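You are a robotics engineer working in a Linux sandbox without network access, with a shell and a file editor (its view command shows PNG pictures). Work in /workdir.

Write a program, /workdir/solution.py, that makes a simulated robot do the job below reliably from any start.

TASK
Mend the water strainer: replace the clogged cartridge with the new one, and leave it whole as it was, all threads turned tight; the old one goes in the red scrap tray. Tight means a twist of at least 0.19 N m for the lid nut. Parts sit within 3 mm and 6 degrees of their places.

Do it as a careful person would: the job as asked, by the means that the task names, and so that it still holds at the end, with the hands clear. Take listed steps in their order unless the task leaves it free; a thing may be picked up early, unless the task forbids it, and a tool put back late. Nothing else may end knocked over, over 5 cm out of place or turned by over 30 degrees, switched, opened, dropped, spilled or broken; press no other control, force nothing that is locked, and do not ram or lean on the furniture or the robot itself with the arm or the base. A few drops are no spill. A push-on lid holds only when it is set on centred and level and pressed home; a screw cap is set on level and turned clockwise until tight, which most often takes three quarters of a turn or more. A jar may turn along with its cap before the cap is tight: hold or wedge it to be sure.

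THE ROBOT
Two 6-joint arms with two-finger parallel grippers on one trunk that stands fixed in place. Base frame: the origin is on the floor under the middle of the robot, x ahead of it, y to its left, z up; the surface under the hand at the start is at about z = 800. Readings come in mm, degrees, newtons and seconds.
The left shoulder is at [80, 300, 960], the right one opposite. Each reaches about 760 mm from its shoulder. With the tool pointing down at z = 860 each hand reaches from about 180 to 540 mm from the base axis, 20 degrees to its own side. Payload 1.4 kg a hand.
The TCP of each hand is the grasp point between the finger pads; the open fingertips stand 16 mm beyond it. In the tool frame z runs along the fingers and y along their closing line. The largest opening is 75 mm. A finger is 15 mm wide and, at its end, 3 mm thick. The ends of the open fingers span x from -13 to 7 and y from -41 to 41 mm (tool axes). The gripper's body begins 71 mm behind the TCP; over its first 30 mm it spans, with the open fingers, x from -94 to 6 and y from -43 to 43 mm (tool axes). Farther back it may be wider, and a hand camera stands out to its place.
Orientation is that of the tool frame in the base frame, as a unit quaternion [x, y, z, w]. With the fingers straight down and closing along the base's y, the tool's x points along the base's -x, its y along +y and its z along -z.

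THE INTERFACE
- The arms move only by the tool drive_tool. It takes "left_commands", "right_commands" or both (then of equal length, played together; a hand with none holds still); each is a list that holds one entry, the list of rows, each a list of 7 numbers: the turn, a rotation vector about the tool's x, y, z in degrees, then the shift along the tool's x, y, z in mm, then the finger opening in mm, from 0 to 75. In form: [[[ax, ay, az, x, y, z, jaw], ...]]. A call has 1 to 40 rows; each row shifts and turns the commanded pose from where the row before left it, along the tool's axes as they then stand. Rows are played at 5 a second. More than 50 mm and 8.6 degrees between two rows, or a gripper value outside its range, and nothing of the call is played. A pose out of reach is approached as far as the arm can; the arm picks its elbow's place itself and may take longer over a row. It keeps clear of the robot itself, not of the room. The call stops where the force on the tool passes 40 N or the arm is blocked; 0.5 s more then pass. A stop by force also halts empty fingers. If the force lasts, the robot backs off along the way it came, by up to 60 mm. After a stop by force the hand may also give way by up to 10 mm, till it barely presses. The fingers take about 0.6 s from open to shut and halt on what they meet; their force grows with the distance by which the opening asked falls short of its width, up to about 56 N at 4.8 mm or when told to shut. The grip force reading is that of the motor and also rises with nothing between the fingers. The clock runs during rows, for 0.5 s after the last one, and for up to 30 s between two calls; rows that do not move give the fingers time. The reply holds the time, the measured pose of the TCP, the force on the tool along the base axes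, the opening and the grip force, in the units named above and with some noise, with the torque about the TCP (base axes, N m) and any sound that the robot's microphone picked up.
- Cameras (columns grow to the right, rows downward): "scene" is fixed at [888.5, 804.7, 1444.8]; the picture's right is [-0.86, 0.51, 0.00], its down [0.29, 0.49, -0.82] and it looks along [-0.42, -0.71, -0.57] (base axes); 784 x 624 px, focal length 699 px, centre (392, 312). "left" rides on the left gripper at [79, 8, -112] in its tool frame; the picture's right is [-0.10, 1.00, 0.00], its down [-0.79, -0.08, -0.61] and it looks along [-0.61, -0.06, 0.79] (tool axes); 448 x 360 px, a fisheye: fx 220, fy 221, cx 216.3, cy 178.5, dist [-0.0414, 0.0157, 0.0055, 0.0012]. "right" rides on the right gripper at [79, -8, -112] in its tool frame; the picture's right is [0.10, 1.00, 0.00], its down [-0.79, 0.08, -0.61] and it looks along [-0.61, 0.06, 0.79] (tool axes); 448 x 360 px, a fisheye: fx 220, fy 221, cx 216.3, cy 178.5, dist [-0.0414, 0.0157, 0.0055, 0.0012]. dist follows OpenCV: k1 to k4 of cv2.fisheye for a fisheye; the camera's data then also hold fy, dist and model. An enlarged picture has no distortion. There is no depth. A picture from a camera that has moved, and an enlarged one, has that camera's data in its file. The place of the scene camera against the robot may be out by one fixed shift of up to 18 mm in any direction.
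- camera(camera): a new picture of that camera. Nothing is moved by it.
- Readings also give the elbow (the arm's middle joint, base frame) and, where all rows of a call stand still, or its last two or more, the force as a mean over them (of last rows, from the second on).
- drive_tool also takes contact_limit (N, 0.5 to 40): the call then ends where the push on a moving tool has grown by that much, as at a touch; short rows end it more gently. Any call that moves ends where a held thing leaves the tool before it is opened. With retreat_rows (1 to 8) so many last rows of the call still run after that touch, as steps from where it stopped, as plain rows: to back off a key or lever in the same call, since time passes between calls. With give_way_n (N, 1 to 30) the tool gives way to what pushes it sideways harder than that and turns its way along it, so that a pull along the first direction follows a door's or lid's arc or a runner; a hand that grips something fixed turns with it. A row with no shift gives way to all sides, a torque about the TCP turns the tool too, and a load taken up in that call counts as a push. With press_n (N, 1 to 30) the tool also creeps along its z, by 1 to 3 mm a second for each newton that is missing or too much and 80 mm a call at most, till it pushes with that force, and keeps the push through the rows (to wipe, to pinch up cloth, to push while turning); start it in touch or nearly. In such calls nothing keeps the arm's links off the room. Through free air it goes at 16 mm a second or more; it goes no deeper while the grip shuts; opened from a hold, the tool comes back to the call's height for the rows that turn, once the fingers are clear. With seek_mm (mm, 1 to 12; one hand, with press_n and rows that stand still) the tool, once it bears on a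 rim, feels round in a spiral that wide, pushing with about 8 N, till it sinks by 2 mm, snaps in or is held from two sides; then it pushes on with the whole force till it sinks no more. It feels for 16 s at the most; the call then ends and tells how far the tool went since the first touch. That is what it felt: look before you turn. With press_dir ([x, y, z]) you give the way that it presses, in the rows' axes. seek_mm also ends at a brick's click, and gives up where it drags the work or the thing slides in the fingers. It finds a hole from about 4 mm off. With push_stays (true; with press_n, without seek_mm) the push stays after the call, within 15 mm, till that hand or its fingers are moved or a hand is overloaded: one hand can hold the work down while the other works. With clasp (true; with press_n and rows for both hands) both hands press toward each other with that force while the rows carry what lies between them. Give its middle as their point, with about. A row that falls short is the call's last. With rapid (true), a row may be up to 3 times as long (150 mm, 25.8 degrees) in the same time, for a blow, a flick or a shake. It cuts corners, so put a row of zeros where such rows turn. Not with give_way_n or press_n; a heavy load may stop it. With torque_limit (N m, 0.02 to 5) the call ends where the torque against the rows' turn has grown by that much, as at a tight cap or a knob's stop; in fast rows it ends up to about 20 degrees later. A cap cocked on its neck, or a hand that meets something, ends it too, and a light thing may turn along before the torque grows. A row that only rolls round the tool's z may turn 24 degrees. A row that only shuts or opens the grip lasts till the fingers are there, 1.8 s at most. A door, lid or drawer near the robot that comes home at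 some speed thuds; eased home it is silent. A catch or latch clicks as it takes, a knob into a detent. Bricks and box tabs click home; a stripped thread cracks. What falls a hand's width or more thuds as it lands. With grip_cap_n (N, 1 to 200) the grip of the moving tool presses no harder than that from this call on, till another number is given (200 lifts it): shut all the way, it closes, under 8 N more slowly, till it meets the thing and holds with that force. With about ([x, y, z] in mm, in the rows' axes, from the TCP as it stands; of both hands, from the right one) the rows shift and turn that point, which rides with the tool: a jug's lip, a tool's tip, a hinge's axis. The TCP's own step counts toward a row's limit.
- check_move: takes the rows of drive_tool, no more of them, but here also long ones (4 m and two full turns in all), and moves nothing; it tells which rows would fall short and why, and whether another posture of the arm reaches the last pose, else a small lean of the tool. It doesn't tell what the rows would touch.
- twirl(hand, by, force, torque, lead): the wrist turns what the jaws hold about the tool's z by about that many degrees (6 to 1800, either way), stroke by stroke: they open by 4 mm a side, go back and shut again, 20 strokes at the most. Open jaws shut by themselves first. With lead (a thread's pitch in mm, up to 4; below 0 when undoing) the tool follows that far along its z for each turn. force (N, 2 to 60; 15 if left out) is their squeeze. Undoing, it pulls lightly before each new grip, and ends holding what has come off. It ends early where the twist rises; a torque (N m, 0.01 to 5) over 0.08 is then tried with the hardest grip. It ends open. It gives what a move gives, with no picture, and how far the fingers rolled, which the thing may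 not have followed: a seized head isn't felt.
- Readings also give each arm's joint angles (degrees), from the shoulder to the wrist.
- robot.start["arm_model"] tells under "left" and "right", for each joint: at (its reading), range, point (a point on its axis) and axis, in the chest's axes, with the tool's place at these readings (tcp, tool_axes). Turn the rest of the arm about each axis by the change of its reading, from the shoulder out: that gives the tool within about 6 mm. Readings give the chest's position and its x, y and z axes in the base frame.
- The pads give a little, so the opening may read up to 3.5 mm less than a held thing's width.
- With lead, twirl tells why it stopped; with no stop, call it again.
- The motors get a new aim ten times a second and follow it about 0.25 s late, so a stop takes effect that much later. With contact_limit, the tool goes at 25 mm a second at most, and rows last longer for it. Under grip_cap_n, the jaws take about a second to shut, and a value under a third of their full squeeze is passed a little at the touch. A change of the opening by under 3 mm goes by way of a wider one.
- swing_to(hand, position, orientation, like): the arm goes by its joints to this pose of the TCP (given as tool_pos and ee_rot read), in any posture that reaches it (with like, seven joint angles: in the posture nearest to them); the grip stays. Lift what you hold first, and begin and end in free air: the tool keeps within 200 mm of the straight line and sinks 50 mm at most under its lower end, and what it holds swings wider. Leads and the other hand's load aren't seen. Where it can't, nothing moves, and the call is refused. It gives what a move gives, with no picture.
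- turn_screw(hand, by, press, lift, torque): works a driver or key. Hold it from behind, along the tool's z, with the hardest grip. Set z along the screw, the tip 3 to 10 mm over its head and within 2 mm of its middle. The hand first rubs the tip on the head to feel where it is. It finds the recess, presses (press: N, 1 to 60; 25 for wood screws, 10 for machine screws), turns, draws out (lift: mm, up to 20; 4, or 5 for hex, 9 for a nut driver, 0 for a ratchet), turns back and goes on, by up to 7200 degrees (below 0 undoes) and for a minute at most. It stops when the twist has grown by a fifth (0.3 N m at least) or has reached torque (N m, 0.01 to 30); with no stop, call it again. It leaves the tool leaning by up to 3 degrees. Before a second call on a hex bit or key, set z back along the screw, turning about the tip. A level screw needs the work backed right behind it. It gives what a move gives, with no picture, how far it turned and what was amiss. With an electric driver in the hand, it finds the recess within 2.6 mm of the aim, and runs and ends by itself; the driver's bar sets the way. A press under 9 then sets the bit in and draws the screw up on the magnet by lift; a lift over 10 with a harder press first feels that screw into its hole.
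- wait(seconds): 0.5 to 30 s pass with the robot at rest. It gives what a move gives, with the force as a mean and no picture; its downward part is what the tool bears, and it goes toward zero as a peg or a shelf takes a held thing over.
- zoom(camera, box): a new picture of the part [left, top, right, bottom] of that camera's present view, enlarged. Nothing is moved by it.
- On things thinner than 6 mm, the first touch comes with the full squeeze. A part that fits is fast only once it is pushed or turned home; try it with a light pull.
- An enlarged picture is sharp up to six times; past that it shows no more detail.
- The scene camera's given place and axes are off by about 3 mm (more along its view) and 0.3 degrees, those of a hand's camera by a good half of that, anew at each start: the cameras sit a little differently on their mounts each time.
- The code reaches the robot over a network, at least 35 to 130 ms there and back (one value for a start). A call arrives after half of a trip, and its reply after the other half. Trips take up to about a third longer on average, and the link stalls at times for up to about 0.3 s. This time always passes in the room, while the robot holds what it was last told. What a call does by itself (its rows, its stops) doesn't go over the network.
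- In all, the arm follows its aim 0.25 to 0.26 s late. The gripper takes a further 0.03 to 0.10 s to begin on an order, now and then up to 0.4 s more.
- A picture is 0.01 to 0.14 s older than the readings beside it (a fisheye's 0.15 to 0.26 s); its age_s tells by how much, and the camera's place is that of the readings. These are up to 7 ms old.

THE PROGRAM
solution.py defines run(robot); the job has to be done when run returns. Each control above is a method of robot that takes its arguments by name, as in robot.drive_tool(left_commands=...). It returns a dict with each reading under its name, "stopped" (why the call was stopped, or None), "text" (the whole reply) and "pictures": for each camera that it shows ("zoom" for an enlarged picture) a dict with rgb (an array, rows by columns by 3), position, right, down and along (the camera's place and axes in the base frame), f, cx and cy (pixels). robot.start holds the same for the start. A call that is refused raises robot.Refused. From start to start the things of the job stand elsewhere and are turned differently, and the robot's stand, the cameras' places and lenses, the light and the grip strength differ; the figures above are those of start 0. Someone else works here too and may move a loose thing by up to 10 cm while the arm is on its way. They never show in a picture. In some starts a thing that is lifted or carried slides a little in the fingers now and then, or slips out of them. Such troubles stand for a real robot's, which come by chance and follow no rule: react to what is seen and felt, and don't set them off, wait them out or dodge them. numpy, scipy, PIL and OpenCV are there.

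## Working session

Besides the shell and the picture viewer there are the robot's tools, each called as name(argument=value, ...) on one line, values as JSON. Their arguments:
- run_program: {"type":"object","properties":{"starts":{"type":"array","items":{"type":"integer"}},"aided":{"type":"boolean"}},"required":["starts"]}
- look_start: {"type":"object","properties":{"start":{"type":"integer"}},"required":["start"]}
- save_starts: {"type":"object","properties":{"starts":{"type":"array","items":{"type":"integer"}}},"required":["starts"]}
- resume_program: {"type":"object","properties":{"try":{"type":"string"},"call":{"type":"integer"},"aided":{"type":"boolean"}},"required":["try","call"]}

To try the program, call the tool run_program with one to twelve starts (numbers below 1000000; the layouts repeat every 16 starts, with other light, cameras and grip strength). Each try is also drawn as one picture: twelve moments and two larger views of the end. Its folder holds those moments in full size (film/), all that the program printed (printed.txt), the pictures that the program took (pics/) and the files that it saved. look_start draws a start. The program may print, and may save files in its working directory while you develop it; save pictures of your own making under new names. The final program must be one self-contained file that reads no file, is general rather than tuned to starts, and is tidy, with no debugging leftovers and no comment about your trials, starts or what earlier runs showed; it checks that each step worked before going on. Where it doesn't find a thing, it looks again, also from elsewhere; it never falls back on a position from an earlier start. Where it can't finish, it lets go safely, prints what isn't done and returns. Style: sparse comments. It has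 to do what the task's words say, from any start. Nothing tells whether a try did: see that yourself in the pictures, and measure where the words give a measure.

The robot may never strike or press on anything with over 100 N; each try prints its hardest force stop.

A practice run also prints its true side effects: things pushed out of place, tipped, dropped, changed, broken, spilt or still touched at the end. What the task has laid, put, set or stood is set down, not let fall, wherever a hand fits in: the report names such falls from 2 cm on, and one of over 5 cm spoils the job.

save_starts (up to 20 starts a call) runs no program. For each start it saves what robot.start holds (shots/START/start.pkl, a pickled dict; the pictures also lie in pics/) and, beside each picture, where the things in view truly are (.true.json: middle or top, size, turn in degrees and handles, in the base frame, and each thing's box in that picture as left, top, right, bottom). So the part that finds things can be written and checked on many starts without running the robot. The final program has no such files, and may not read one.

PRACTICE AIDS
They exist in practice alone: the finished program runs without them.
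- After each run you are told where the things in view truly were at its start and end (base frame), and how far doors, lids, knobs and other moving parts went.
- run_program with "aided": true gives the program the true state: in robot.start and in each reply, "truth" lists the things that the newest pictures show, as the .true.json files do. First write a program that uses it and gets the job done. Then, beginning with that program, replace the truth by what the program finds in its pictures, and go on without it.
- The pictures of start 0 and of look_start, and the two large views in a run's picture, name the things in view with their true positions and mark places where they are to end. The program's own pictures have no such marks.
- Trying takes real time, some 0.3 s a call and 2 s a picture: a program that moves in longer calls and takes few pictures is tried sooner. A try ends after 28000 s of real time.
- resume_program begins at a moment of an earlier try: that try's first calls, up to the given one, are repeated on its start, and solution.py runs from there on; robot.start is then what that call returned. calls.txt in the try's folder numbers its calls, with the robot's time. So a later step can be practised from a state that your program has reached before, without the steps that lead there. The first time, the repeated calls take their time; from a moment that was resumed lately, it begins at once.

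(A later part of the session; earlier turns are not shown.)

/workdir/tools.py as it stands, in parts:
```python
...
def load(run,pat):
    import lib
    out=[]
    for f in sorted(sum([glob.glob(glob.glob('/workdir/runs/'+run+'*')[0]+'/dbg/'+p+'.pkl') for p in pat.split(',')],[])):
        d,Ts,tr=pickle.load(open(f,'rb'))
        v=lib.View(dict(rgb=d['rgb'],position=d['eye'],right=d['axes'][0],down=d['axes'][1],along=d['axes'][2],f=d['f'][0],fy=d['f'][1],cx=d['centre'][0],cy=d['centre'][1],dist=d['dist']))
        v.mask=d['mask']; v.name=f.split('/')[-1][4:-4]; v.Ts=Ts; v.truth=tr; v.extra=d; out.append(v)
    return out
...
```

```bash
cd /workdir && cat src/a_geom.py src/b_vision.py
```

```text
import cv2
import numpy as np
from scipy.ndimage import map_coordinates
from scipy.spatial.transform import Rotation

TABLE = 800.0
UP = np.array([0, 0, 1.0])


class Trouble(Exception):
    """A step that could not be done."""


# ---------------------------------------------------------------- geometry

def rot(v):
    return cv2.Rodrigues(np.radians(np.asarray(v, float)))[0]


def rotvec(R):
    return Rotation.from_matrix(R).as_rotvec(degrees=True)


def yawed(angle):
    return rot([0, 0, angle])


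def yaw_of(R):
    return np.degrees(np.arctan2(R[1, 0], R[0, 0]))


def tilt_of(R):
    return np.degrees(np.arccos(np.clip(R[2, 2], -1, 1)))


def wrap(angle, period=360):
    return (angle + period / 2) % period - period / 2


def pose(p=(0, 0, 0), R=np.eye(3)):
    T = np.eye(4)
    T[:3, :3], T[:3, 3] = R, p
    return T


def carry(T, points):
    return np.asarray(points, float) @ T[:3, :3].T + T[:3, 3]


def shifted(T, d):
    return pose(T[:3, 3] + d, T[:3, :3])


def raised(T, dz):
    return shifted(T, UP * dz)


def gap(A, B):
    """The shift and turn, in base axes, that take pose A to pose B."""
    return np.r_[B[:3, 3] - A[:3, 3], rotvec(B[:3, :3] @ A[:3, :3].T)]


def line(A, B, step=20.0, turn=6.0):
    d = gap(A, B)
    n = int(max(1, np.ceil(np.linalg.norm(d[:3]) / step), np.ceil(np.linalg.norm(d[3:]) / turn)))
    return [pose(A[:3, 3] + d[:3] * k / n, rot(d[3:] * k / n) @ A[:3, :3]) for k in range(1, n + 1)]


PINCH = np.array([0, 0, 10.0])


def hand_pose(point, yaw, lean):
    """Fingers down at `point`, their tips leaning toward the heading `yaw`."""
    R = yawed(yaw) @ rot([0, -lean, 0]) @ np.diag([-1.0, 1, -1])
    return pose(np.asarray(point, float) - R @ PINCH, R)


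inv = np.linalg.inv


class Chain:
    """The six moving joints of one arm."""
    MOVING = [0, 1, 3, 4, 5, 6]

    def __init__(self, start, side):
        model = start['arm_model'][side]
        chest = pose(start['chest position'], np.array(start['chest axes']).T)
        self.q0 = np.array(model['at'])[self.MOVING]
        self.low, self.high = np.array(model['range'])[self.MOVING].T
        self.points = carry(chest, np.array(model['point'])[self.MOVING])
        axes = np.array(model['axis'])[self.MOVING] @ chest[:3, :3].T
        self.axes = axes / np.linalg.norm(axes, axis=1)[:, None]
        tool = Rotation.from_matrix(chest[:3, :3] @ np.array(model['tool_axes']).T).as_matrix()
        self.tool = pose(carry(chest, model['tcp']), tool)

    def forward(self, q, jacobian=False):
        R, t, axes, points = np.eye(3), np.zeros(3), [], []
        for axis, point, angle in zip(self.axes, self.points, q - self.q0):
            axes.append(R @ axis)
            points.append(R @ point + t)
            R = R @ rot(axis * angle)
            t = points[-1] - R @ point
        T = pose(t, R) @ self.tool
        if not jacobian:
            return T
        return T, np.vstack([np.radians(np.cross(axes, T[:3, 3] - points)).T, np.transpose(axes)])

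    def inverse(self, T, q):
        for _ in range(30):
            now, J = self.forward(q, True)
            e = gap(now, T)
            if np.abs(e).max() < .01:
                return q
            d = np.linalg.solve(J.T @ J + 1e-3 * np.eye(6), J.T @ e)
            q = q + d * min(1, 25 / np.abs(d).max())
            q[2] = max(q[2], 13.0)
        return None


# ---------------------------------------------------------------- pictures

LIGHT, BRASS, RED, BLUE = range(4)
CELL = 2.5
GRID = np.dstack(np.meshgrid(np.arange(150, 660, CELL), np.arange(-640, 520, CELL), indexing='ij'))


class View:
    """One picture with its camera; `fix` takes the read frame to the estimated true one."""

    def __init__(self, data, fix=np.eye(4)):
        self.rgb = data['rgb']
        self.eye = carry(fix, data['position'])
        self.axes = np.array([data['right'], data['down'], data['along']]) @ fix[:3, :3].T
        self.f = np.array([data['f'], data.get('fy', data['f'])])
        self.centre = np.array([data['cx'], data['cy']])
        self.dist = data.get('dist')
        self.mask = np.zeros(self.rgb.shape[:2], np.uint8)
        r, g, b = np.moveaxis(cv2.GaussianBlur(self.rgb.astype(np.float32), (0, 0), .7), -1, 0)
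        total = r + g + b + 45
        self.layers = [np.log(total), 3 * (r + .5 * g - 1.5 * b) / total,
                       1.5 * (2 * r - g - b) / total, 3 * (b - r) / total]

    def project(self, points):
        c = (np.asarray(points, float) - self.eye) @ self.axes.T
        if self.dist is None:
            return self.centre + self.f * c[..., :2] / np.maximum(c[..., 2:], 1)
        r = np.linalg.norm(c[..., :2], axis=-1, keepdims=True) + 1e-9
        t = np.arctan2(r, c[..., 2:])
        t = t * (1 + sum(k * t ** (2 * i + 2) for i, k in enumerate(self.dist)))
        return self.centre + self.f * c[..., :2] * t / r

    def scale(self, points):
        """Pixels to a millimetre at these points."""
        d = np.asarray(points) - self.eye
        return self.f[0] / np.maximum(d @ self.axes[2] if self.dist is None else np.linalg.norm(d, axis=-1), 30)

    def shows(self, u):
        h, w = self.mask.shape
        x, y = np.clip(u[..., 0], 0, w - 1).astype(int), np.clip(u[..., 1], 0, h - 1).astype(int)
        inside = self.dist is None or np.linalg.norm(u - self.centre, axis=-1) < .93 * self.f[0]
        return (x > 2) & (y > 2) & (x < w - 3) & (y < h - 3) & inside & (self.mask[y, x] == 0)

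    def cover(self, points):
        u = np.clip(self.project(points), -5e3, 5e3)
        cv2.fillConvexPoly(self.mask, cv2.convexHull(np.int32(u)), 1)

    def cover_fingers(self, T, jaw):
        sections = [(17, (-7, 5), (-1.5, 4)), (-20, (-25, 8), (-1.5, 14)), (-60, (-70, 9), (-1.5, 34))]
        for s in (-1, 1):
            self.cover(carry(T, [[x, s * (jaw / 2 + y), z] for z, xs, ys in sections for x in xs for y in ys]))
        self.cover(carry(T, [[x, y, z] for x in (-90, -40, 8) for y in (-72, -36, 0, 36, 72) for z in (-62, -150)]))

    def plan(self, height):
        """The colour layers laid out over the bench at this height, and which cells are in sight."""
        u = self.project(np.dstack([GRID, np.full(GRID.shape[:2], TABLE + height)]))
        return [sample(layer, u) for layer in self.layers], self.shows(u)

    def colour(self, points):
        u = self.project(points)
        u = u[self.shows(u)]
        return np.array([np.median(sample(layer, u)) if len(u) else np.nan for layer in self.layers])


def sample(layer, u):
    return map_coordinates(layer, [u[..., 1] - .5, u[..., 0] - .5], order=1, mode='nearest')


# ---------------------------------------------------------------- shapes and their edges
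# A solid is an upright prism: middle x, y, half sizes, corner radius, foot and top.

def disc(x, r, z0, z1):
    return (x, 0, r, r, r, z0, z1)


def outline(solid, z, step):
    x, y, hx, hy, r = solid[:5]
    points, normals = [], []
    for k, (sx, sy) in enumerate([(1, 1), (-1, 1), (-1, -1), (1, -1)]):
        corner = np.array([x + sx * (hx - r), y + sy * (hy - r)])
        n = max(2, int(r * np.pi / 2 / step))
        a = (k + (np.arange(n) + .5) / n) * np.pi / 2
        normals.append(np.c_[np.cos(a), np.sin(a)])
        points.append(corner + r * normals[-1])
        out = np.array([np.cos((k + 1) * np.pi / 2), np.sin((k + 1) * np.pi / 2)])
        length = 2 * ((hy if k % 2 else hx) - r)
        n = int(length / step)
        normals.append(np.tile(out, (n, 1)))
        points.append(corner + r * out + np.outer((np.arange(n) + .5) / max(n, 1) * length, [-out[1], out[0]]))
    points, normals = np.vstack(points), np.vstack(normals)
    return np.c_[points, np.full(len(points), z)], np.c_[normals, np.zeros(len(points))]


def hidden(points, eye, solids):
    d = eye - points
    d /= np.linalg.norm(d, axis=1)[:, None]
    Q = points[:, None] + d[:, None] * np.r_[1:12:1.0, 12:110:2.5][None, :, None]
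    out = np.zeros(len(points), bool)
    for x, y, hx, hy, r, z0, z1 in solids:
        ax = np.maximum(np.abs(Q[..., 0] - x) - hx + r, 0)
        ay = np.maximum(np.abs(Q[..., 1] - y) - hy + r, 0)
        out |= ((np.hypot(ax, ay) < r - .05) & (Q[..., 2] > z0 + .05) & (Q[..., 2] < z1 - .05)).any(1)
    return out


class Edges:
    """Edge samples seen from `eye`: place, way out, way along, colour layer, and whether the inside is higher."""

    def __init__(self, eye, solids):
        self.eye, self.solids, self.rows = eye, list(solids), []

    def add(self, points, out, along, layer, sign):
        n = len(points)
        self.rows.append(np.c_[points, np.broadcast_to(out, (n, 3)), np.broadcast_to(along, (n, 3)),
                               np.full(n, layer), np.full(n, sign)])

    def rim(self, solid, z, layer, sign, side='all', out=None, step=2.0):
        P, N = outline(solid, z, step)
        facing = ((self.eye - P) * N).sum(1) / np.linalg.norm(self.eye - P, axis=1)
        k = {'all': facing > -2, 'near': facing > .06, 'far': facing < -.02}[side]
        self.add(P[k], N[k] if out is None else out, np.cross(UP, N[k]), layer, sign)

    def flanks(self, solid, layer, sign, step=2.0):
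        P, N = outline(solid, solid[5], .3 if solid[2] < 30 else 1)
        facing = ((self.eye - P) * N).sum(1)
        z = np.arange(solid[5] + step / 2, solid[6], step)
        for i in np.nonzero(facing * np.roll(facing, -1) < 0)[0]:
            self.add(np.c_[np.tile(P[i, :2], (len(z), 1)), z], N[i], UP, layer, sign)

    def silhouette(self, solid, layer, sign, step=2.0):
        self.rim(solid, solid[6], layer, sign, 'far', step=step)
        self.rim(solid, solid[5], layer, sign, 'near', -UP, step)
        self.flanks(solid, layer, sign, step)

    def visible(self):
        E = np.vstack(self.rows)
        return E[~hidden(E[:, :3] + .15 * E[:, 3:6], self.eye, self.solids)]


STUD_X, STUD_TOP, WELL_FLOOR, BODY_TOP, LID_TOP = 56.0, 61.0, 8.0, 42.0, 50.0
BODY = (0, 0, 70, 25.9, 6, .6, BODY_TOP)
BARBS = [(s * 85, 0, 16, 10, 1, 11, 31) for s in (-1, 1)]


def lid_solids(z):
    return [(0, 0, 70, 26.1, 6, z, z + 7.8), disc(0, 22, z + 7.8, z + 24)]


def knurl(x, z):
    return disc(x, 12.2, z + 5.1, z + 15.05)


def strainer_shape(lid=True, nuts=(-1, 1), turning=()):
    """The body, with the lid if it is on; `nuts` sit home, those in `turning` only hide what is behind them."""
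    def edges(eye):
        e = Edges(eye, [BODY] + BARBS + [disc(s * STUD_X, 13.5, 54, 72) for s in turning])
        e.rim(BODY, BODY[5], BRASS, 1, 'near', -UP)
        e.flanks(BODY, BRASS, 1)
        if lid:
            e.solids += lid_solids(BODY_TOP)
            e.rim(BODY, BODY_TOP - .1, BRASS, 1, 'near', UP)
            e.rim(e.solids[-2], e.solids[-2][6], LIGHT, 1)
        else:
            e.solids += [disc(0, 16.5, BODY_TOP, 59)]
            e.rim(BODY, BODY_TOP - .2, BRASS, 1, 'far')
            e.rim(BODY, BODY_TOP - .3, LIGHT, 1, 'near')
            for s in (-1, 1):
                e.flanks(disc(s * STUD_X, 2.95, 50, 59), BRASS, -1, 1)
        for s in nuts:
            e.solids.append(knurl(s * STUD_X, LID_TOP))
            e.silhouette(e.solids[-1], LIGHT, -1, 1.5)
        return e.visible()
    return edges


def lid_shape(eye):
    e = Edges(eye, lid_solids(0))
    e.rim(e.solids[0], 7.8, LIGHT, 1)
    for s in (-1, 1):
        e.rim(disc(s * STUD_X, 3.7, 0, 8), 7.9, LIGHT, -1, step=.7)
    e.flanks(e.solids[1], LIGHT, 0)
    return e.visible()


def nut_shape(eye):
    e = Edges(eye, [knurl(0, 0)])
    e.silhouette(e.solids[0], LIGHT, -1, 1)
    e.rim(e.solids[0], 15.05, LIGHT, 1, 'near', step=1)
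    e.rim(disc(0, 11.2, 0, 16), 16, LIGHT, -1, 'near', step=1)
    e.rim(disc(0, 3.2, 0, 16), 15.06, LIGHT, -1, step=.6)
    return e.visible()


def cartridge_shape(eye):
    ring, pleats, cap = disc(0, 15.9, .6, 3), disc(0, 15.45, 3, 47), disc(0, 15.9, 47, 49.7)
    e = Edges(eye, [pleats, cap])
    e.rim(cap, cap[6], LIGHT, 1, 'far', step=.8)
    e.flanks(pleats, LIGHT, 0, 1.5)
    e.rim(disc(0, 15.3, 3, 47), 3.7, BLUE, -1, 'near', -UP, 1.5)
    e.rim(ring, ring[5], BLUE, 1, 'near', -UP, 1.5)
    return e.visible()


def tray_shape(eye):
    e = Edges(eye, [(0, 0, 60, 60, 9, .5, 29.5)])
    e.silhouette(e.solids[0], RED, 1)
    return e.visible()


def corners(T, size, margin=0):
    hx, hy = size[0] + margin, size[1] + margin
    return carry(T, [[x, y, z] for x in (-hx, hx) for y in (-hy, hy) for z in (0, size[2])])


# ---------------------------------------------------------------- fitting a shape to a picture

def in_picture(view, E, T):
    P = carry(T, E[:, :3])
    u = view.project(P)
    along = view.project(P + .1 * E[:, 6:9] @ T[:3, :3].T) - u
    n = np.c_[along[:, 1], -along[:, 0]] / (np.linalg.norm(along, axis=1)[:, None] + 1e-9)
    out = view.project(P + .1 * E[:, 3:6] @ T[:3, :3].T) - u
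    return P, u, n * np.sign((out * n).sum(1))[:, None]


def signed(values, sign):
    """Edge response with the expected polarity; sign 0 takes either."""
    return np.where(sign == 0, np.abs(values), values * sign)


def candidates(view, shape, T, reach, turns=(0,), lifts=(0,), step=2.5, keep=3):
    """The best poses on a grid round T, by the agreement of edge directions."""
    blur = max(1.0, .6 * step * view.scale(T[:3, 3]))
    fields = []
    for layer in view.layers:
        gy, gx = np.gradient(layer)
        fields.append(cv2.GaussianBlur(np.dstack([gx, gy]) / (np.hypot(gx, gy) + .05)[..., None], (0, 0), blur) * blur)
    fields = np.array(fields)
    h, w = view.mask.shape
    g = step * np.arange(-int(reach / step), int(reach / step) + 1)
    shifts = np.array([[x, y, 0] for x in g for y in g])
    found = []
    for turn in turns:
        turned = pose(T[:3, 3], yawed(turn) @ T[:3, :3])
        E = shape(carry(inv(turned), view.eye))
        E = E[::1 + len(E) // 200]
        for dz in lifts:
            P, _, n = in_picture(view, E, raised(turned, dz))
            U = view.project(P[None] + shifts[:, None])
            G = fields[E[:, 9].astype(int), np.clip(U[..., 1], 0, h - 1).astype(int), np.clip(U[..., 0], 0, w - 1).astype(int)]
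            score = (np.clip(signed(-(G * n).sum(-1), E[:, 10]), -.3, .8) * view.shows(U)).mean(1)
            found += [(score[i], shifted(turned, shifts[i] + UP * dz)) for i in np.argsort(-score)[:keep]]
    return [T for _, T in sorted(found, key=lambda f: -f[0])[:keep]]


class Fit:
    def __init__(self, T, score, spread):
        self.T, self.score, self.spread = T, score, spread


def refine(view, shape, T, prior, sigma, widths=(3, 2, 1.5, 1, .7, .5, .4, .4)):
    """Pulls the shape's edges onto the picture's; sigma says how far it may stray from the prior."""
    stiffness = 1 / np.array(sigma, float) ** 2
    for k, width in enumerate(widths):
        if k % 3 == 0:
            E = shape(carry(inv(T), view.eye))
        P, u, n = in_picture(view, E, T)
        px = view.scale(P)
        w = np.maximum(width * px, 1.2)
        offsets = np.linspace(-2, 2, 33) * w[:, None]
        U = u[:, None] + offsets[..., None] * n[:, None]
        g = np.zeros(offsets.shape)
        for layer in set(E[:, 9].astype(int)):
            m = E[:, 9] == layer
            half = .75 * n[m, None]
            g[m] = sample(view.layers[layer], U[m] - half) - sample(view.layers[layer], U[m] + half)
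        g = np.maximum(signed(g, E[:, 10:11]), 0)
        best = np.arange(len(g)), (g ** 2 * np.exp(-.5 * (offsets / w[:, None]) ** 2)).argmax(1)
        peak = g ** 3 * (np.abs(offsets - offsets[best][:, None]) <= np.maximum(1.5, w / 4)[:, None]) + 1e-12
        d = (peak * offsets).sum(1) / peak.sum(1)
        shown = view.shows(u)
        trust = shown * g[best] ** 2 / (g[best] ** 2 + .06 ** 2)
        moves = [np.broadcast_to(a, P.shape) for a in np.eye(3)] + [np.radians(np.cross(a, P - T[:3, 3])) for a in np.eye(3)]
        J = np.array([((view.project(P + .1 * m) - u) * n).sum(1) * 10 for m in moves]).T
        pull, x = gap(T, prior), np.zeros(6)
        for _ in range(4):
            weight = trust / (1 + ((d - J @ x) / (.6 * w)) ** 2) / (3 * w) ** 2
            spread = inv(J.T @ (J * weight[:, None]) + np.diag(stiffness))
            x = spread @ (J.T @ (weight * d) + stiffness * pull)
        T = pose(T[:3, 3] + x[:3], rot(x[3:]) @ T[:3, :3])
    hits = trust * np.exp(-.5 * ((d - J @ x) / np.maximum(.5 * px, 1)) ** 2)
    fit = Fit(T, hits.sum() / max(shown.sum(), .4 * len(shown), 1), spread)
    fit.__dict__.update(u=u, hits=hits, res=(d - J @ x) / px, E=E, J=J, px=px, n=n, P=P, weight=weight)  # DEV
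    return fit


def locate(view, shape, T, sigma, reach, turns=(0,), lifts=(0,), step=2.5):
    starts = candidates(view, shape, T, reach, turns, lifts, step) + [T]
    return max((refine(view, shape, S, T, sigma) for S in starts), key=lambda fit: fit.score)


# ---------------------------------------------------------------- searching the bench

def patches(mask, least):
    """Middles of the mask's connected patches of at least so many square millimetres, largest first."""
    mask = cv2.morphologyEx(mask.astype(np.uint8), cv2.MORPH_CLOSE, np.ones((5, 5)))
    n, labels = cv2.connectedComponents(mask)
    cells = sorted((GRID[labels == k] for k in range(1, n)), key=len, reverse=True)
    return [c.mean(0) for c in cells if len(c) * CELL ** 2 >= least]


def brass_patches(view):
    layers, shown = view.plan(22)
    return patches(shown & (layers[BRASS] > .45) & (layers[RED] < .75 * layers[BRASS]), 500)


def red_patches(view):
    layers, shown = view.plan(20)
    return patches(shown & (layers[RED] > .75) & (layers[RED] > .8 * layers[BRASS]), 3000)


def round_tops(view, height, radius, layer, sign, keep=6):
    """Places where a level disc of this radius stands out at this height, best first."""
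    layers, shown = view.plan(height)
    slopes = np.gradient(cv2.GaussianBlur(layers[layer], (0, 0), .7))
    n = int(radius / CELL) + 3
    d = np.mgrid[-n:n + 1, -n:n + 1] * CELL
    r = np.hypot(*d) + 1e-6
    ring = np.exp(-.5 * ((r - radius) / 2.0) ** 2)
    score = sum(cv2.filter2D(g * shown / (np.hypot(*slopes) + .06), -1, -sign * ring * way / r / ring.sum())
                for g, way in zip(slopes, d))
    peaks = (score == cv2.dilate(score, np.ones((11, 11)))) & (score > .15)
    return list(GRID[peaks][np.argsort(-score[peaks])][:keep])


def bare_bench(view):
    """Cells that show the bench's own dark blue."""
    layers, shown = view.plan(0)
    light, blue = (cv2.medianBlur(layers[k], 5) for k in (LIGHT, BLUE))
    bench = shown & (blue > .15) & (np.abs(GRID[..., 0] - 400) < 150)
    if bench.sum() < 500:
        return np.zeros_like(shown)
    return shown & (blue > .5 * np.median(blue[bench])) & (light < np.median(light[bench]) + .6)


def distance_from(T, size):
    """How far each cell lies from a thing's footprint."""
    x, y, _ = np.moveaxis(np.abs(carry(inv(T), np.dstack([GRID, np.full(GRID.shape[:2], T[2, 3])]))), -1, 0)
    return np.hypot(np.maximum(x - size[0] + size[1], 0), y) - size[1]


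def nut_guesses(view, last):
    return [pose([*p, TABLE]) for p in round_tops(view, 15, 12, LIGHT, -1)]


def new_guesses(view, last):
    return [pose([*p, TABLE + 2]) for p in round_tops(view, 51, 16, LIGHT, 1)]


def old_guesses(view, last):
    return [pose([*p, TABLE]) for p in round_tops(view, 50, 16, RED, 1)]


def tray_guesses(view, last):
    return [pose([*p, TABLE]) for p in red_patches(view)]


def lid_guesses(view, last):
    return candidates(view, lid_shape, pose([*last[:2, 3], TABLE], yawed(yaw_of(last))), 125, range(-90, 90, 12), step=5)
```

```bash
cd /workdir && sed -n 288,330p src/d_job.py | sed -n 10,40p; ls runs | tail -15; cat tools.py sheet.py ed.py
```

```text
                if self.find(part):
                    break
        else:
            raise Trouble(part.name + ' is not where it was')
        arm.move(target(part.pinch + 1), step=8)
        self.settle_on(lambda: target(part.pinch), look)
        T = pose(part.T[:3, 3], yawed(yaw_of(arm.T) + 180 if part.round else yaw_of(part.T)))
        self.grasp(part, T)
        self.rise()

    def free_spot(self, part, arm, near, yaws):
        """The pose on bare bench, within the arm's reach, that leaves most room round the part."""
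        rows = self.bare.sum(1)
        bench = self.bare & np.maximum.accumulate(rows > .4 * rows.max())[:, None]
        clear = cv2.distanceTransform(bench.astype(np.uint8), cv2.DIST_L2, 5) * CELL
        clear = np.minimum(clear, distance_from(self.strainer.T, (100, 26)) - 15)
        for other in (self.lid, self.new, self.tray, *self.nuts.values()):
            if other is not part and other.T is not None:
                clear = np.minimum(clear, distance_from(other.T, other.size) - 15 * (other is self.new))
        radius = np.linalg.norm(GRID - arm.shoulder[:2], axis=-1)
        allowed = (radius > 230) & (radius < 470) & (np.abs(GRID[..., 0] - 335) < 120) & (GRID[..., 1] < self.tray.T[1, 3] - 10)
        best = []
        for yaw in yaws:
            along = (part.size[0] - part.size[1]) / CELL * yawed(yaw)[:2, 0]
            room = np.min([np.roll(clear, np.int32(along * k), (0, 1)) for k in np.linspace(-1, 1, 5)], 0)
            worth = np.where(allowed, np.minimum(room, part.size[1] + 30) - .04 * np.linalg.norm(GRID - near[:2], axis=-1), -99)
            cell = np.unravel_index(worth.argmax(), worth.shape)
            best.append((worth[cell] - .03 * abs(yaw - yaws[0]), room[cell], upright(GRID[cell], yaw)))
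        _, room, T = max(best, key=lambda b: b[0])
        log('spot', part.name, T[:2, 3], '%.0f %.0f' % (yaw_of(T), room)); barepic(self, T, part)  # DEV
        if room < part.size[1] + 6:
014_start9
015_start3
015_start9
016_start1
016_start10
016_start11
016_start12
016_start13
016_start2
016_start3
016_start4
016_start5
016_start6
016_start8
016_start9
import json,pickle,numpy as np,cv2
def truth(i):
    d={}
    for c in ['scene','left','right']:
        for o in json.load(open(f'/workdir/shots/{i}/pics/000_{c}.true.json'))['things']:
            d[json.dumps({a:b for a,b in o.items() if a!='box'})]=o
    return list(d.values())
def start(i): return pickle.load(open(f'/workdir/shots/{i}/start.pkl','rb'))
def save(p,rgb): cv2.imwrite(p,np.ascontiguousarray(rgb[...,::-1]))
def tile(ims,n):
    h=max(i.shape[0] for i in ims);w=max(i.shape[1] for i in ims)
    r=(len(ims)+n-1)//n
    o=np.zeros((r*h,n*w,3),np.uint8)
    for k,i in enumerate(ims):
        if i.ndim==2:i=np.dstack([i]*3)
        o[k//n*h:k//n*h+i.shape[0],k%n*w:k%n*w+i.shape[1]]=i
    return o
import glob
def load(run,pat):
    import lib
    out=[]
    for f in sorted(sum([glob.glob(glob.glob('/workdir/runs/'+run+'*')[0]+'/dbg/'+p+'.pkl') for p in pat.split(',')],[])):
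        d,Ts,tr=pickle.load(open(f,'rb'))
        v=lib.View(dict(rgb=d['rgb'],position=d['eye'],right=d['axes'][0],down=d['axes'][1],along=d['axes'][2],f=d['f'][0],fy=d['f'][1],cx=d['centre'][0],cy=d['centre'][1],dist=d['dist']))
        v.mask=d['mask']; v.name=f.split('/')[-1][4:-4]; v.Ts=Ts; v.truth=tr; v.extra=d; out.append(v)
    return out
def rect(v,T,r,px=400,grid=1):
    import lib
    g=(np.mgrid[0:px,0:px].transpose(1,2,0)[...,::-1]+.5)/px*2*r-r
    u=(v.project(lib.carry(T,np.dstack([g,np.zeros((px,px))])))-.5).astype(np.float32)
    im=cv2.remap(v.rgb,u[...,0],u[...,1],cv2.INTER_CUBIC)
    for k in np.arange(-int(r/grid),int(r/grid)+1)*grid:
        c=int((k+r)/2/r*px); L=8 if round(k/grid)%5==0 else 3
        cv2.line(im,(c,px//2-L),(c,px//2+L),(0,255,255),1); cv2.line(im,(px//2-L,c),(px//2+L,c),(0,255,255),1)
    return im
def draw(v,*fits,tag=''):
    im=v.rgb.copy()
    for f in fits:
        for u,h in zip(f.u,f.hits):
            if np.abs(u).max()<3000: cv2.circle(im,(int(u[0]*16-8),int(u[1]*16-8)),9,(0,255,0) if h>.4 else (255,0,0),-1,cv2.LINE_AA,4)
    cv2.putText(im,tag+' '+' '.join('%.2f'%f.score for f in fits),(5,18),0,.6,(255,255,0),2)
    return im
def notes(run):
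    import pickle,glob
    f=open(glob.glob('/workdir/runs/'+run+'*/notes.pkl')[0],'rb'); out=[]
    while 1:
        try: out.append(pickle.load(f))
        except EOFError: return out
import sys,glob,cv2
from tools import *
# sheet.py run pattern size cols [slice]
d=sys.argv[1]
if d=='last': d=sorted(glob.glob('/workdir/runs/*'))[-1]
elif not d.startswith('/'): d=glob.glob('/workdir/runs/'+d+'*')[0]
f=sorted(sum([glob.glob(d+'/'+(p if '/' in p else 'dbg/'+p+'.jpg')) for p in sys.argv[2].split(',')],[]))
if len(sys.argv)>5: f=eval('f['+sys.argv[5]+']')
s=int(sys.argv[3]);ims=[cv2.imread(x)[...,::-1] for x in f]
save('/workdir/v/a.png',tile([cv2.resize(i,(s,s*i.shape[0]//i.shape[1]),interpolation=cv2.INTER_AREA) for i in ims],int(sys.argv[4])));print(len(f))
def edit(path, *pairs):
    s = open('/workdir/src/' + path).read()
    for old, new in zip(pairs[::2], pairs[1::2]):
        if isinstance(old, tuple):
            a = s.index(old[0]); old = s[a:s.index(old[1], a + 1)] if old[1] else s[a:]
        assert s.count(old) == 1, (s.count(old), old)
        s = s.replace(old, new)
    open('/workdir/src/' + path, 'w').write(s)
```

```bash
cd /workdir && for s in 3 9 11 12; do echo "--- $s"; grep -n -B14 -A3 "left the tool" runs/016_start$s/out.txt | cut -c1-260 | grep -v nudge; done
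```

```text
--- 3
178-[228|440]    servo 3.7 [1.3 0.4]
179-[230|443]    sight 0.90 [-0.7  0.2 -0.   0.2 -0.1  0. ] [ 0.5 -1.1  0.2] [454.  -48.1 -91.8]
180-[230|443] dipped -8.3 [-0.1 -0.2 33.7] [-1.2 -0.9  0.9] artridge [450, -50, 859] y-91 t3 | artridge [436, 120, 829] y-63 t0 | lid nut [341, 68, 808] y-114 t0 | lid nut [366, -160, 808] y-111 t0
181-[232|446]    sight 0.93 [ 1.3  0.3 -0.5  0.5 -0.5  0.2] [ 0.5 -1.1  0.2] [454.  -48.2 -91.8]
182-[232|446] lowered -0.3 [-0.4  0.1  7.7] [5.4 3.8 2.2] artridge [449, -50, 833] y-91 t1 | artridge [436, 120, 829] y-63 t0 | lid nut [341, 68, 808] y-114 t0 | lid nut [366, -160, 808] y-111 t0
183-[235|450]    sight 0.91 [-0.1  0.7  1.   0.3 -0.3 -0. ] [ 0.5 -1.1 -0. ] [453.8 -48.4 -91.8]
184-[235|450] artridge [449, -51, 833] y-91 t0 | ner body [450, -50, 830] y-91 t0
185-[235|450] ===== put the lid back
186-[235|450] choose right 10 16.6
187-[237|453]    examine the lid 0.83 [-0.1  0.2 -0.8 -0.3  0.1  0. ] [354.2 -48.  799.2]
188-[239|456]    examine the lid 0.82 [ 0.6 -0.8 -1.3 -0.2  0.2  0. ] [354.9 -48.8 798.7]
189-[241|459]    examine the lid 0.80 [-0.1  0.3 -1.3 -0.1  0.3 -0.1] [354.8 -48.5 798.7]
190-[241|459]    settle [ 0.7  0.5 -1.5]
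191-[242|461] grasp the lid 43.5 [-0.2  1.1 -0.2]
192:[243|463] STOP stopped in row 9 (right hand): the held thing left the tool; the commanded pose is now the measured one t: 463.2
193-left_tool_pos: [228.4, 299.0, 1010.0]
194-left_ee_rot: [0.018, 0.996, -0.012, 0.085]
195-left_ft_force: [-0.2, 0.6, -0.5]
196-left_ft_torque: [0.03, -0.03, 0.0]
197-left_grip_width: 48.3
198-left_grasp_force: 0.1
199-left_joint angles: [-0.6, -21.4, 0.0, 114.1, 77.6, 88.3, -2.6]
200-left_elbow: [-16.3, 299.8, 1205.7]
201- ht_elbow: [161.3, -217.7, 1197.6]
202-right joints allow a turn about the tool's z of: [80.0, -160.0]
203-chest position: [0.1, -0.1, 960.0]
204-chest axes: [[1.0, 0.0, 0.0], [0.0, 1.0, 0.0], [0.0, 0.0, 1.0]]
205:stopped in row 9 (right hand): the held thing left the tool; the commanded pose is now the measured one
206-[243|463] TROUBLE a move was stopped play:604 < drive:617 < move:629 < rise:884 < fetch:1109 < fit_lid:1439
207-[247|465] seek 0.92 [455.4 -50.7 797.4] -93.07719399606901 2.146081044542507 ner body [450, -50, 830] y-91 t0
--- 9
166-[210|414]    sight 0.92 [ 0.9  1.2  0.3  0.6 -0.1  0.2] [ 1.5 -0.1 -0.4] [353.7  25.8 -29.5]
167-[210|414] lowered -0.2 [-0.7 -0.3  7.8] [4.  3.3 0.8] artridge [360, 25, 833] y35 t1 | artridge [408, 184, 829] y5 t0 | lid nut [259, 121, 808] y-36 t0 | lid nut [273, -31, 808] y-34 t0
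168-[213|417]    sight 0.94 [-1.2 -0.3 -0.1  0.6  0.3  0.3] [ 1.4 -0.1 -0.6] [353.6  25.6 -29.5]
169-[213|417] artridge [360, 25, 833] y35 t0 | ner body [361, 25, 830] y-29 t0
170-[213|417] ===== put the lid back
171-[213|417] choose right 10 24.5
172-[215|422]    examine the lid 0.88 [-2.9  0.7 -0.9 -0.3  0.9  0.3] [ 354.9 -347.8  799.1]
173-[217|425]    examine the lid 0.89 [ 1.3  0.8 -0.7 -0.1  1.   0.1] [ 356.2 -346.9  799.3]
174-[219|427]    examine the lid 0.89 [ 0.6  0.3 -1.  -0.   1.2  0.2] [ 356.8 -346.7  799. ]
175-[219|427]    settle [2.  1.5 0.3]
177-[221|429]    examine the lid 0.89 [ 0.  -0.3 -0.8 -0.1  1.2  0.1] [ 356.8 -347.   799.2]
178-[221|429]    settle [-0.  -0.1  0.6]
179-[222|431] grasp the lid 43.9 [ 2.  -0.6 -0.1]
180:[223|434] STOP stopped in row 9 (right hand): the held thing left the tool; the commanded pose is now the measured one t: 433.9
181-left_tool_pos: [231.6, 293.0, 1013.7]
182-left_ee_rot: [-0.04, 0.994, -0.026, 0.094]
183-left_ft_force: [-0.1, -0.7, -0.4]
184-left_ft_torque: [-0.04, -0.02, 0.02]
185-left_grip_width: 48.5
186-left_grasp_force: 0.1
187-left_joint angles: [-1.3, -21.7, 0.0, 113.4, 77.4, 87.1, 3.5]
188-left_elbow: [-17.8, 298.5, 1203.7 ht_elbow: [108.1, -308.3, 1225.8]
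189-right joints allow a turn about the tool's z of: [200.0, -50.0]
190-chest position: [-0.3, 0.0, 959.9]
191-chest axes: [[1.0, 0.0, 0.0], [0.0, 1.0, 0.0], [0.0, 0.0, 1.0]]
192:stopped in row 9 (right hand): the held thing left the tool; the commanded pose is now the measured one
193-[223|434] TROUBLE a move was stopped play:604 < drive:617 < move:629 < rise:884 < fetch:1109 < fit_lid:1439
194-[229|440] seek 0.91 [357.   24.4 797.4] -29.877365921477807 1.0545029487734001 ner body [361, 25, 830] y-29 t0
--- 11
143-[198|378]    servo 7.1 [ 0.6 -0.1]
144-[200|381]    sight 0.93 [ 0.2  0.2  0.2 -0.3 -0.6 -0. ] [ 0.5 -0.2  0.9] [392.1  49.7 -47.3]
145-[200|381] dipped -8.2 [ 0.3 -0.8 33.8] [-1.4  1.7  0.9] artridge [402, 49, 861] y-105 t3 | artridge [388, 232, 829] y-16 t0 | lid nut [461, 141, 808] y-51 t0 | lid nut [406, -76, 808] y-70 t0
146-[202|384]    sight 0.79 [ 0.4 -0.3 -1.3 -0.1 -0.3 -0.1] [ 0.5 -0.2  1. ] [392.1  49.7 -47.3]
147-[202|384] lowered -1.5 [ 0.7 -0.2  6.5] [-0.  -0.   3.7] artridge [402, 50, 833] y-105 t1 | artridge [388, 232, 829] y-16 t0 | lid nut [461, 141, 808] y-51 t0 | lid nut [406, -76, 808] y-70 t0
148-[205|387]    sight 0.81 [-1.   0.4  0.8 -0.1 -0.2  0.1] [ 0.5 -0.2  0.8] [391.8  50.  -47.3]
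149-[205|387] artridge [402, 50, 833] y-105 t0 | ner body [402, 49, 830] y-47 t0
150-[205|387] ===== put the lid back
151-[205|387] choose left 10 28.7
152-[207|391]    examine the lid 0.90 [-1.2  0.4 -0.1 -0.1  0.1 -0.3] [325.  -26.2 799.9]
153-[209|394]    examine the lid 0.90 [ 0.4  1.3 -0.3  0.   0.1  0.1] [325.3 -24.9 799.7]
154-[211|396]    examine the lid 0.90 [ 0.1 -0.  -0.3  0.1  0.1  0.1] [325.4 -24.9 799.7]
155-[211|396]    settle [ 0.5  1.2 -0.4]
156-[212|398] grasp the lid 43.3 [ 0.2 -1.9  0.4]
157:[213|401] STOP stopped in row 9 (left hand): the held thing left the tool; the commanded pose is now the measured one t: 400.6
158-left_tool_pos: [336.3, -40.0, 917.6]
159-left_ee_rot: [-0.219, 0.97, -0.028, 0.103]
160-left_ft_force: [0.7, -2.2, 0.9]
161-left_ft_torque: [0.01, 0.05, 0.03]
162-left_grip_width: 0.3
163-left_grasp_force: 42.4
164-left_joint angles: [48.8, 32.6, 0.0, 75.8, 63.0, 98.8, 73.5]
165-left_elbow: [166.5, 176.2, 1180.5]
166-righ ight_elbow: [-13.1, -286.7, 1207.2]
167-left joints allow a turn about the tool's z of: [200.0, -40.0]
168-chest position: [0.1, -0.0, 960.0]
169-chest axes: [[1.0, 0.0, 0.0], [0.0, 1.0, 0.0], [0.0, 0.0, 1.0]]
170:stopped in row 9 (left hand): the held thing left the tool; the commanded pose is now the measured one
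171-[213|401] TROUBLE a move was stopped play:604 < drive:617 < move:629 < rise:884 < fetch:1109 < fit_lid:1439
172-[217|402] seek 0.89 [393.1  49.4 799.2] -47.697652193276014 1.36770005857158 ner body [402, 49, 830] y-47 t0
--- 12
121-[160|336] choose left 15 14.2
122-[162|339]    sight 0.89 [ 2.1  0.1  0.6 -0.4 -1.2  0.2] [-1.2 -0.3  0.3] [ 467.9   18.  -125.2]
123-[164|342]    sight 0.90 [ 0.1 -0.2 -0.5 -0.2 -0.9  0.2] [-1.  -0.3  0.1] [ 467.4   18.3 -125.1]
124-[164|342]    settle [-2.1 -0.1 -4. ]
126-[167|346]    MOVING [-0.4  0.8 -0.7] [  -0.5    0.3    0.1   78.9    7.8 -112.2]
127-[167|346]    sight 0.91 [ 2.7 -2.4  2.4 -0.5 -1.2  0.1] [-1.  -0.4  0.2] [ 466.7   18.7 -125.2]
128-[167|346]    settle [-0.6 -0.8 -1.4]
129-[168|348] grasp the lid 43.8 [ 1.7 -0.6  1.6]
130-[170|350]    sight 0.93 [-1.1  2.2  0.5  0.5 -1.   0.5] [-1.  -0.5  0.3] [ 466.4   18.8 -125.3]
131-[170|350] spot the lid [382.5  70. ] -125 57
132-[172|353] spot the lid [272.5  52.5] -85 55
133-[174|356] spot the lid [272.5 210. ] -105 48
134-[176|359] spot the lid [255.   17.5] -85 38
135:[177|362] STOP stopped in row 7 (left hand): the held thing left the tool; the commanded pose is now the measured one t: 361.9
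136-left_tool_pos: [266.9, 63.7, 915.0]
137-left_ee_rot: [-0.005, 0.99, -0.015, 0.138]
138-left_ft_force: [1.6, -1.4, 0.3]
139-left_ft_torque: [-0.12, -0.02, 0.02]
140-left_grip_width: 0.1
141-left_grasp_force: 40.6
142-left_joint angles: [48.5, 6.2, 0.0, 112.0, 49.9, 100.7, 48.0]
143-left_elbow: [92.3, 264.6, 1222.3]
144-rig 17.6, -284.1, 1204.6]
145-left joints allow a turn about the tool's z of: [170.0, -70.0]
146-chest position: [-0.1, 0.2, 959.9]
147-chest axes: [[1.0, -0.0001, 0.0], [0.0001, 1.0, -0.0002], [0.0, 0.0002, 1.0]]
148:stopped in row 7 (left hand): the held thing left the tool; the commanded pose is now the measured one
149-[177|362] TROUBLE a move was stopped play:604 < drive:617 < move:629 < travel:895 < park:1155 < take_off_lid:1395
150-[181|364] seek 0.87 [469.   17.6 794.2] -124.43914873153163 1.735887386435332 ner body [470, 17, 830] y-124 t0
151-[181|364] ===== scrap the old cartridge
```

```bash
cd /workdir && ls runs/016_start3 runs/016_start3/film; for s in 3 6 12 13; do echo "-- $s"; cat runs/016_start$s/printed.txt | tail -8 | cut -c1-200; done; tail -5 runs/016_start3/calls.txt
```

```text
runs/016_start3:
calls.txt
dbg
film
film.png
notes.pkl
out.txt
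pics
printed.txt
solution.py

runs/016_start3/film:
00_0s.png
01_24s.png
02_55s.png
03_75s.png
04_101s.png
05_128s.png
06_166s.png
07_216s.png
08_268s.png
09_316s.png
10_398s.png
11_469s.png
-- 3
               ~~~~~~~~~^^^^^^^^^^^^^^^^
  File "solution.py", line 1000, in spot
    for T in part.guesses(overview, part.T)[:4]:
             ~~~~~~~~~~~~^^^^^^^^^^^^^^^^^^
  File "solution.py", line 488, in lid_guesses
    return candidates(view, lid_shape, pose([*last[:2, 3], TABLE], yawed(yaw_of(last))), 125, range(-90, 90, 12), step=5)
                                              ~~~~^^^^^^^
TypeError: 'NoneType' object is not subscriptable
-- 6
Stopped: there is no room on the bench for the lid. Not done: take off the lid, scrap the old cartridge, fit the new cartridge, put the lid back, screw on the second nut, screw on the first nut.
-- 12
               ~~~~~~~~~^^^^^^^^^^^^^^^^
  File "solution.py", line 1000, in spot
    for T in part.guesses(overview, part.T)[:4]:
             ~~~~~~~~~~~~^^^^^^^^^^^^^^^^^^
  File "solution.py", line 488, in lid_guesses
    return candidates(view, lid_shape, pose([*last[:2, 3], TABLE], yawed(yaw_of(last))), 125, range(-90, 90, 12), step=5)
                                              ~~~~^^^^^^^
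TypeError: 'NoneType' object is not subscriptable
-- 13
Stopped: there is no room on the bench for the lid. Not done: take off the lid, scrap the old cartridge, fit the new cartridge, put the lid back, screw on the second nut, screw on the first nut.
244 464.3 s drive_tool
245 465.1 s swing_to
246 465.3 s camera
247 465.6 s zoom
248 469.1 s camera
```

```bash
cd /workdir && python3 sheet.py 016_start12 '*spot,*map' 400 4
```

```text
12
```

View /workdir/v/a.png

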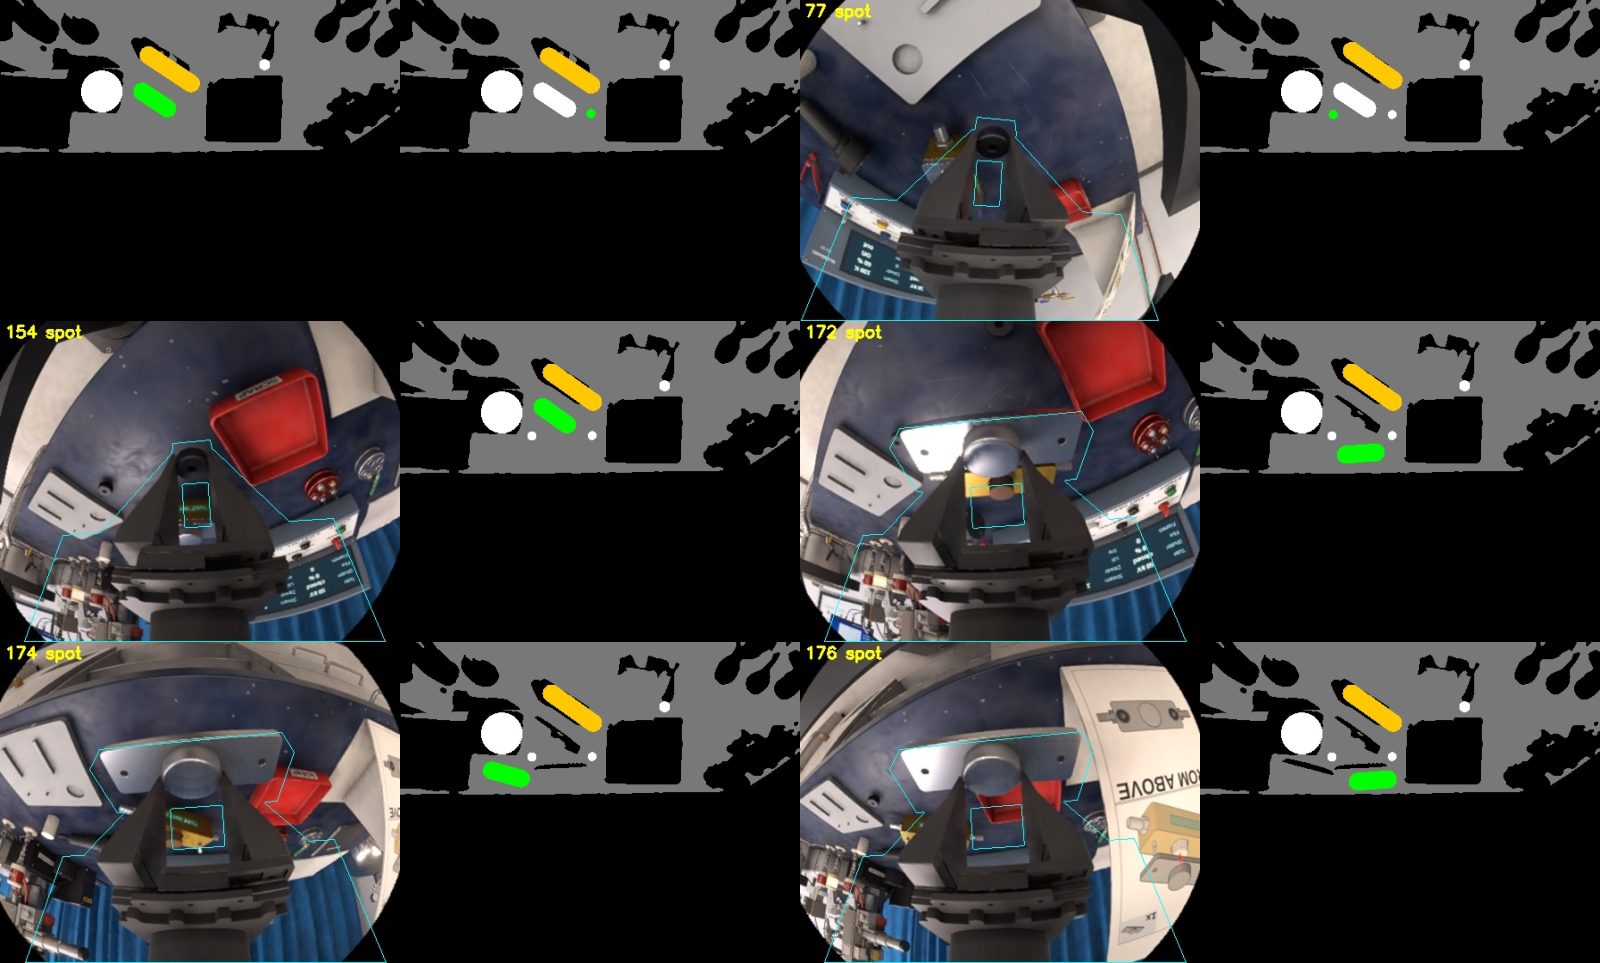

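```bash
cd /workdir && cat src/a_geom.py src/b_vision.py src/c_arm.py > lib.py && cat > t16.py <<'E'
import glob,pickle,sys
for run in sys.argv[1:]:
    last={}
    for f in sorted(glob.glob('/workdir/runs/%s/dbg/*.pkl'%run)):
        d,Ts,tr=pickle.load(open(f,'rb'))
        for k,o in tr.items():
            if k=='nuts' or 'centre' not in o or 'nut' in k or 'cartridge' in k or 'lid' in k: continue
            c=[int(v) for v in o['centre']]+[int(o['yaw'])]
            if k in last and max(abs(a-b) for a,b in zip(c,last[k]))>2: print(run,f.split('/')[-1],k,last[k],c)
            if k not in last or max(abs(a-b) for a,b in zip(c,last[k]))>2: last[k]=c
E
python3 t16.py $(ls runs | grep 016_); grep -n -B8 -A12 "STOP" runs/016_start6/out.txt | cut -c1-220 | head -50
```

```text
107-[142|300]    sight 0.90 [ 0.  -0.9  0.1 -0.2  0.1  0. ] [ 3.8 -0.3 -0.8] [ 419.7   13.3 -109.6]
108-[142|300]    settle [ 0.1 -0.3  1.1]
109-[144|307] stroke 1515 23.7 [  0.7  -0.3 -83.9] [ 1.5 -1.2 -2.2] [-6. -1. -4.] [448, 65, 882] y-32 t5
110-[144|307] drawn 20.097459029093102 [ 1.5 -1.2 -2.2]
111-[144|307] lift 20.097459029093102 [ 1.5 -1.2 -2.2]
112-[144|307] spot a nut [315.  152.5] 0 42
113-[147|312]    held a nut 0.77 [ 0.4 -0.9 -0.4  0.3 -0.5  0. ] tilt 0.6 23.7
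114-[148|316] set [305.5 157.  798.6] [-2.1  0.4  9. ]
115:[149|317] STOP stopped in row 2 (left hand): the force on the tool passed its limit at 40 N (the readings are from after the stop); the commanded pose is now the measured one t: 317.1
116-left_tool_pos: [315.6, 150.9, 818.8]
117-left_ee_rot: [0.254, 0.962, -0.027, 0.093]
118-left_ft_force: [0.0, -0.1, 0.7]
119-left_ft_torque: [0.01, -0.01, 0.0]
120-left_grip_width: 38.8
121-left_grasp_force: 0.1
122-left_joint angles: [30.1, 15.6, 0.0, 125.0, 28.3, 89.8, 0.6]
123-left_elbow: [137.9, 254.3, 1213.9]
124-righ .0]
125-chest position: [-0.1, -0.0, 960.1]
126-chest axes: [[1.0, 0.0, 0.0], [0.0, 1.0, 0.0], [0.0, 0.0, 1.0]]
127-stops so far: 1, the hardest at 40 NTraceback (most recent call last):
  File "/workdir/t16.py", line 8, in <module>
    c=[int(v) for v in o['centre']]+[int(o['yaw'])]
                                         ~^^^^^^^
KeyError: 'yaw'
```

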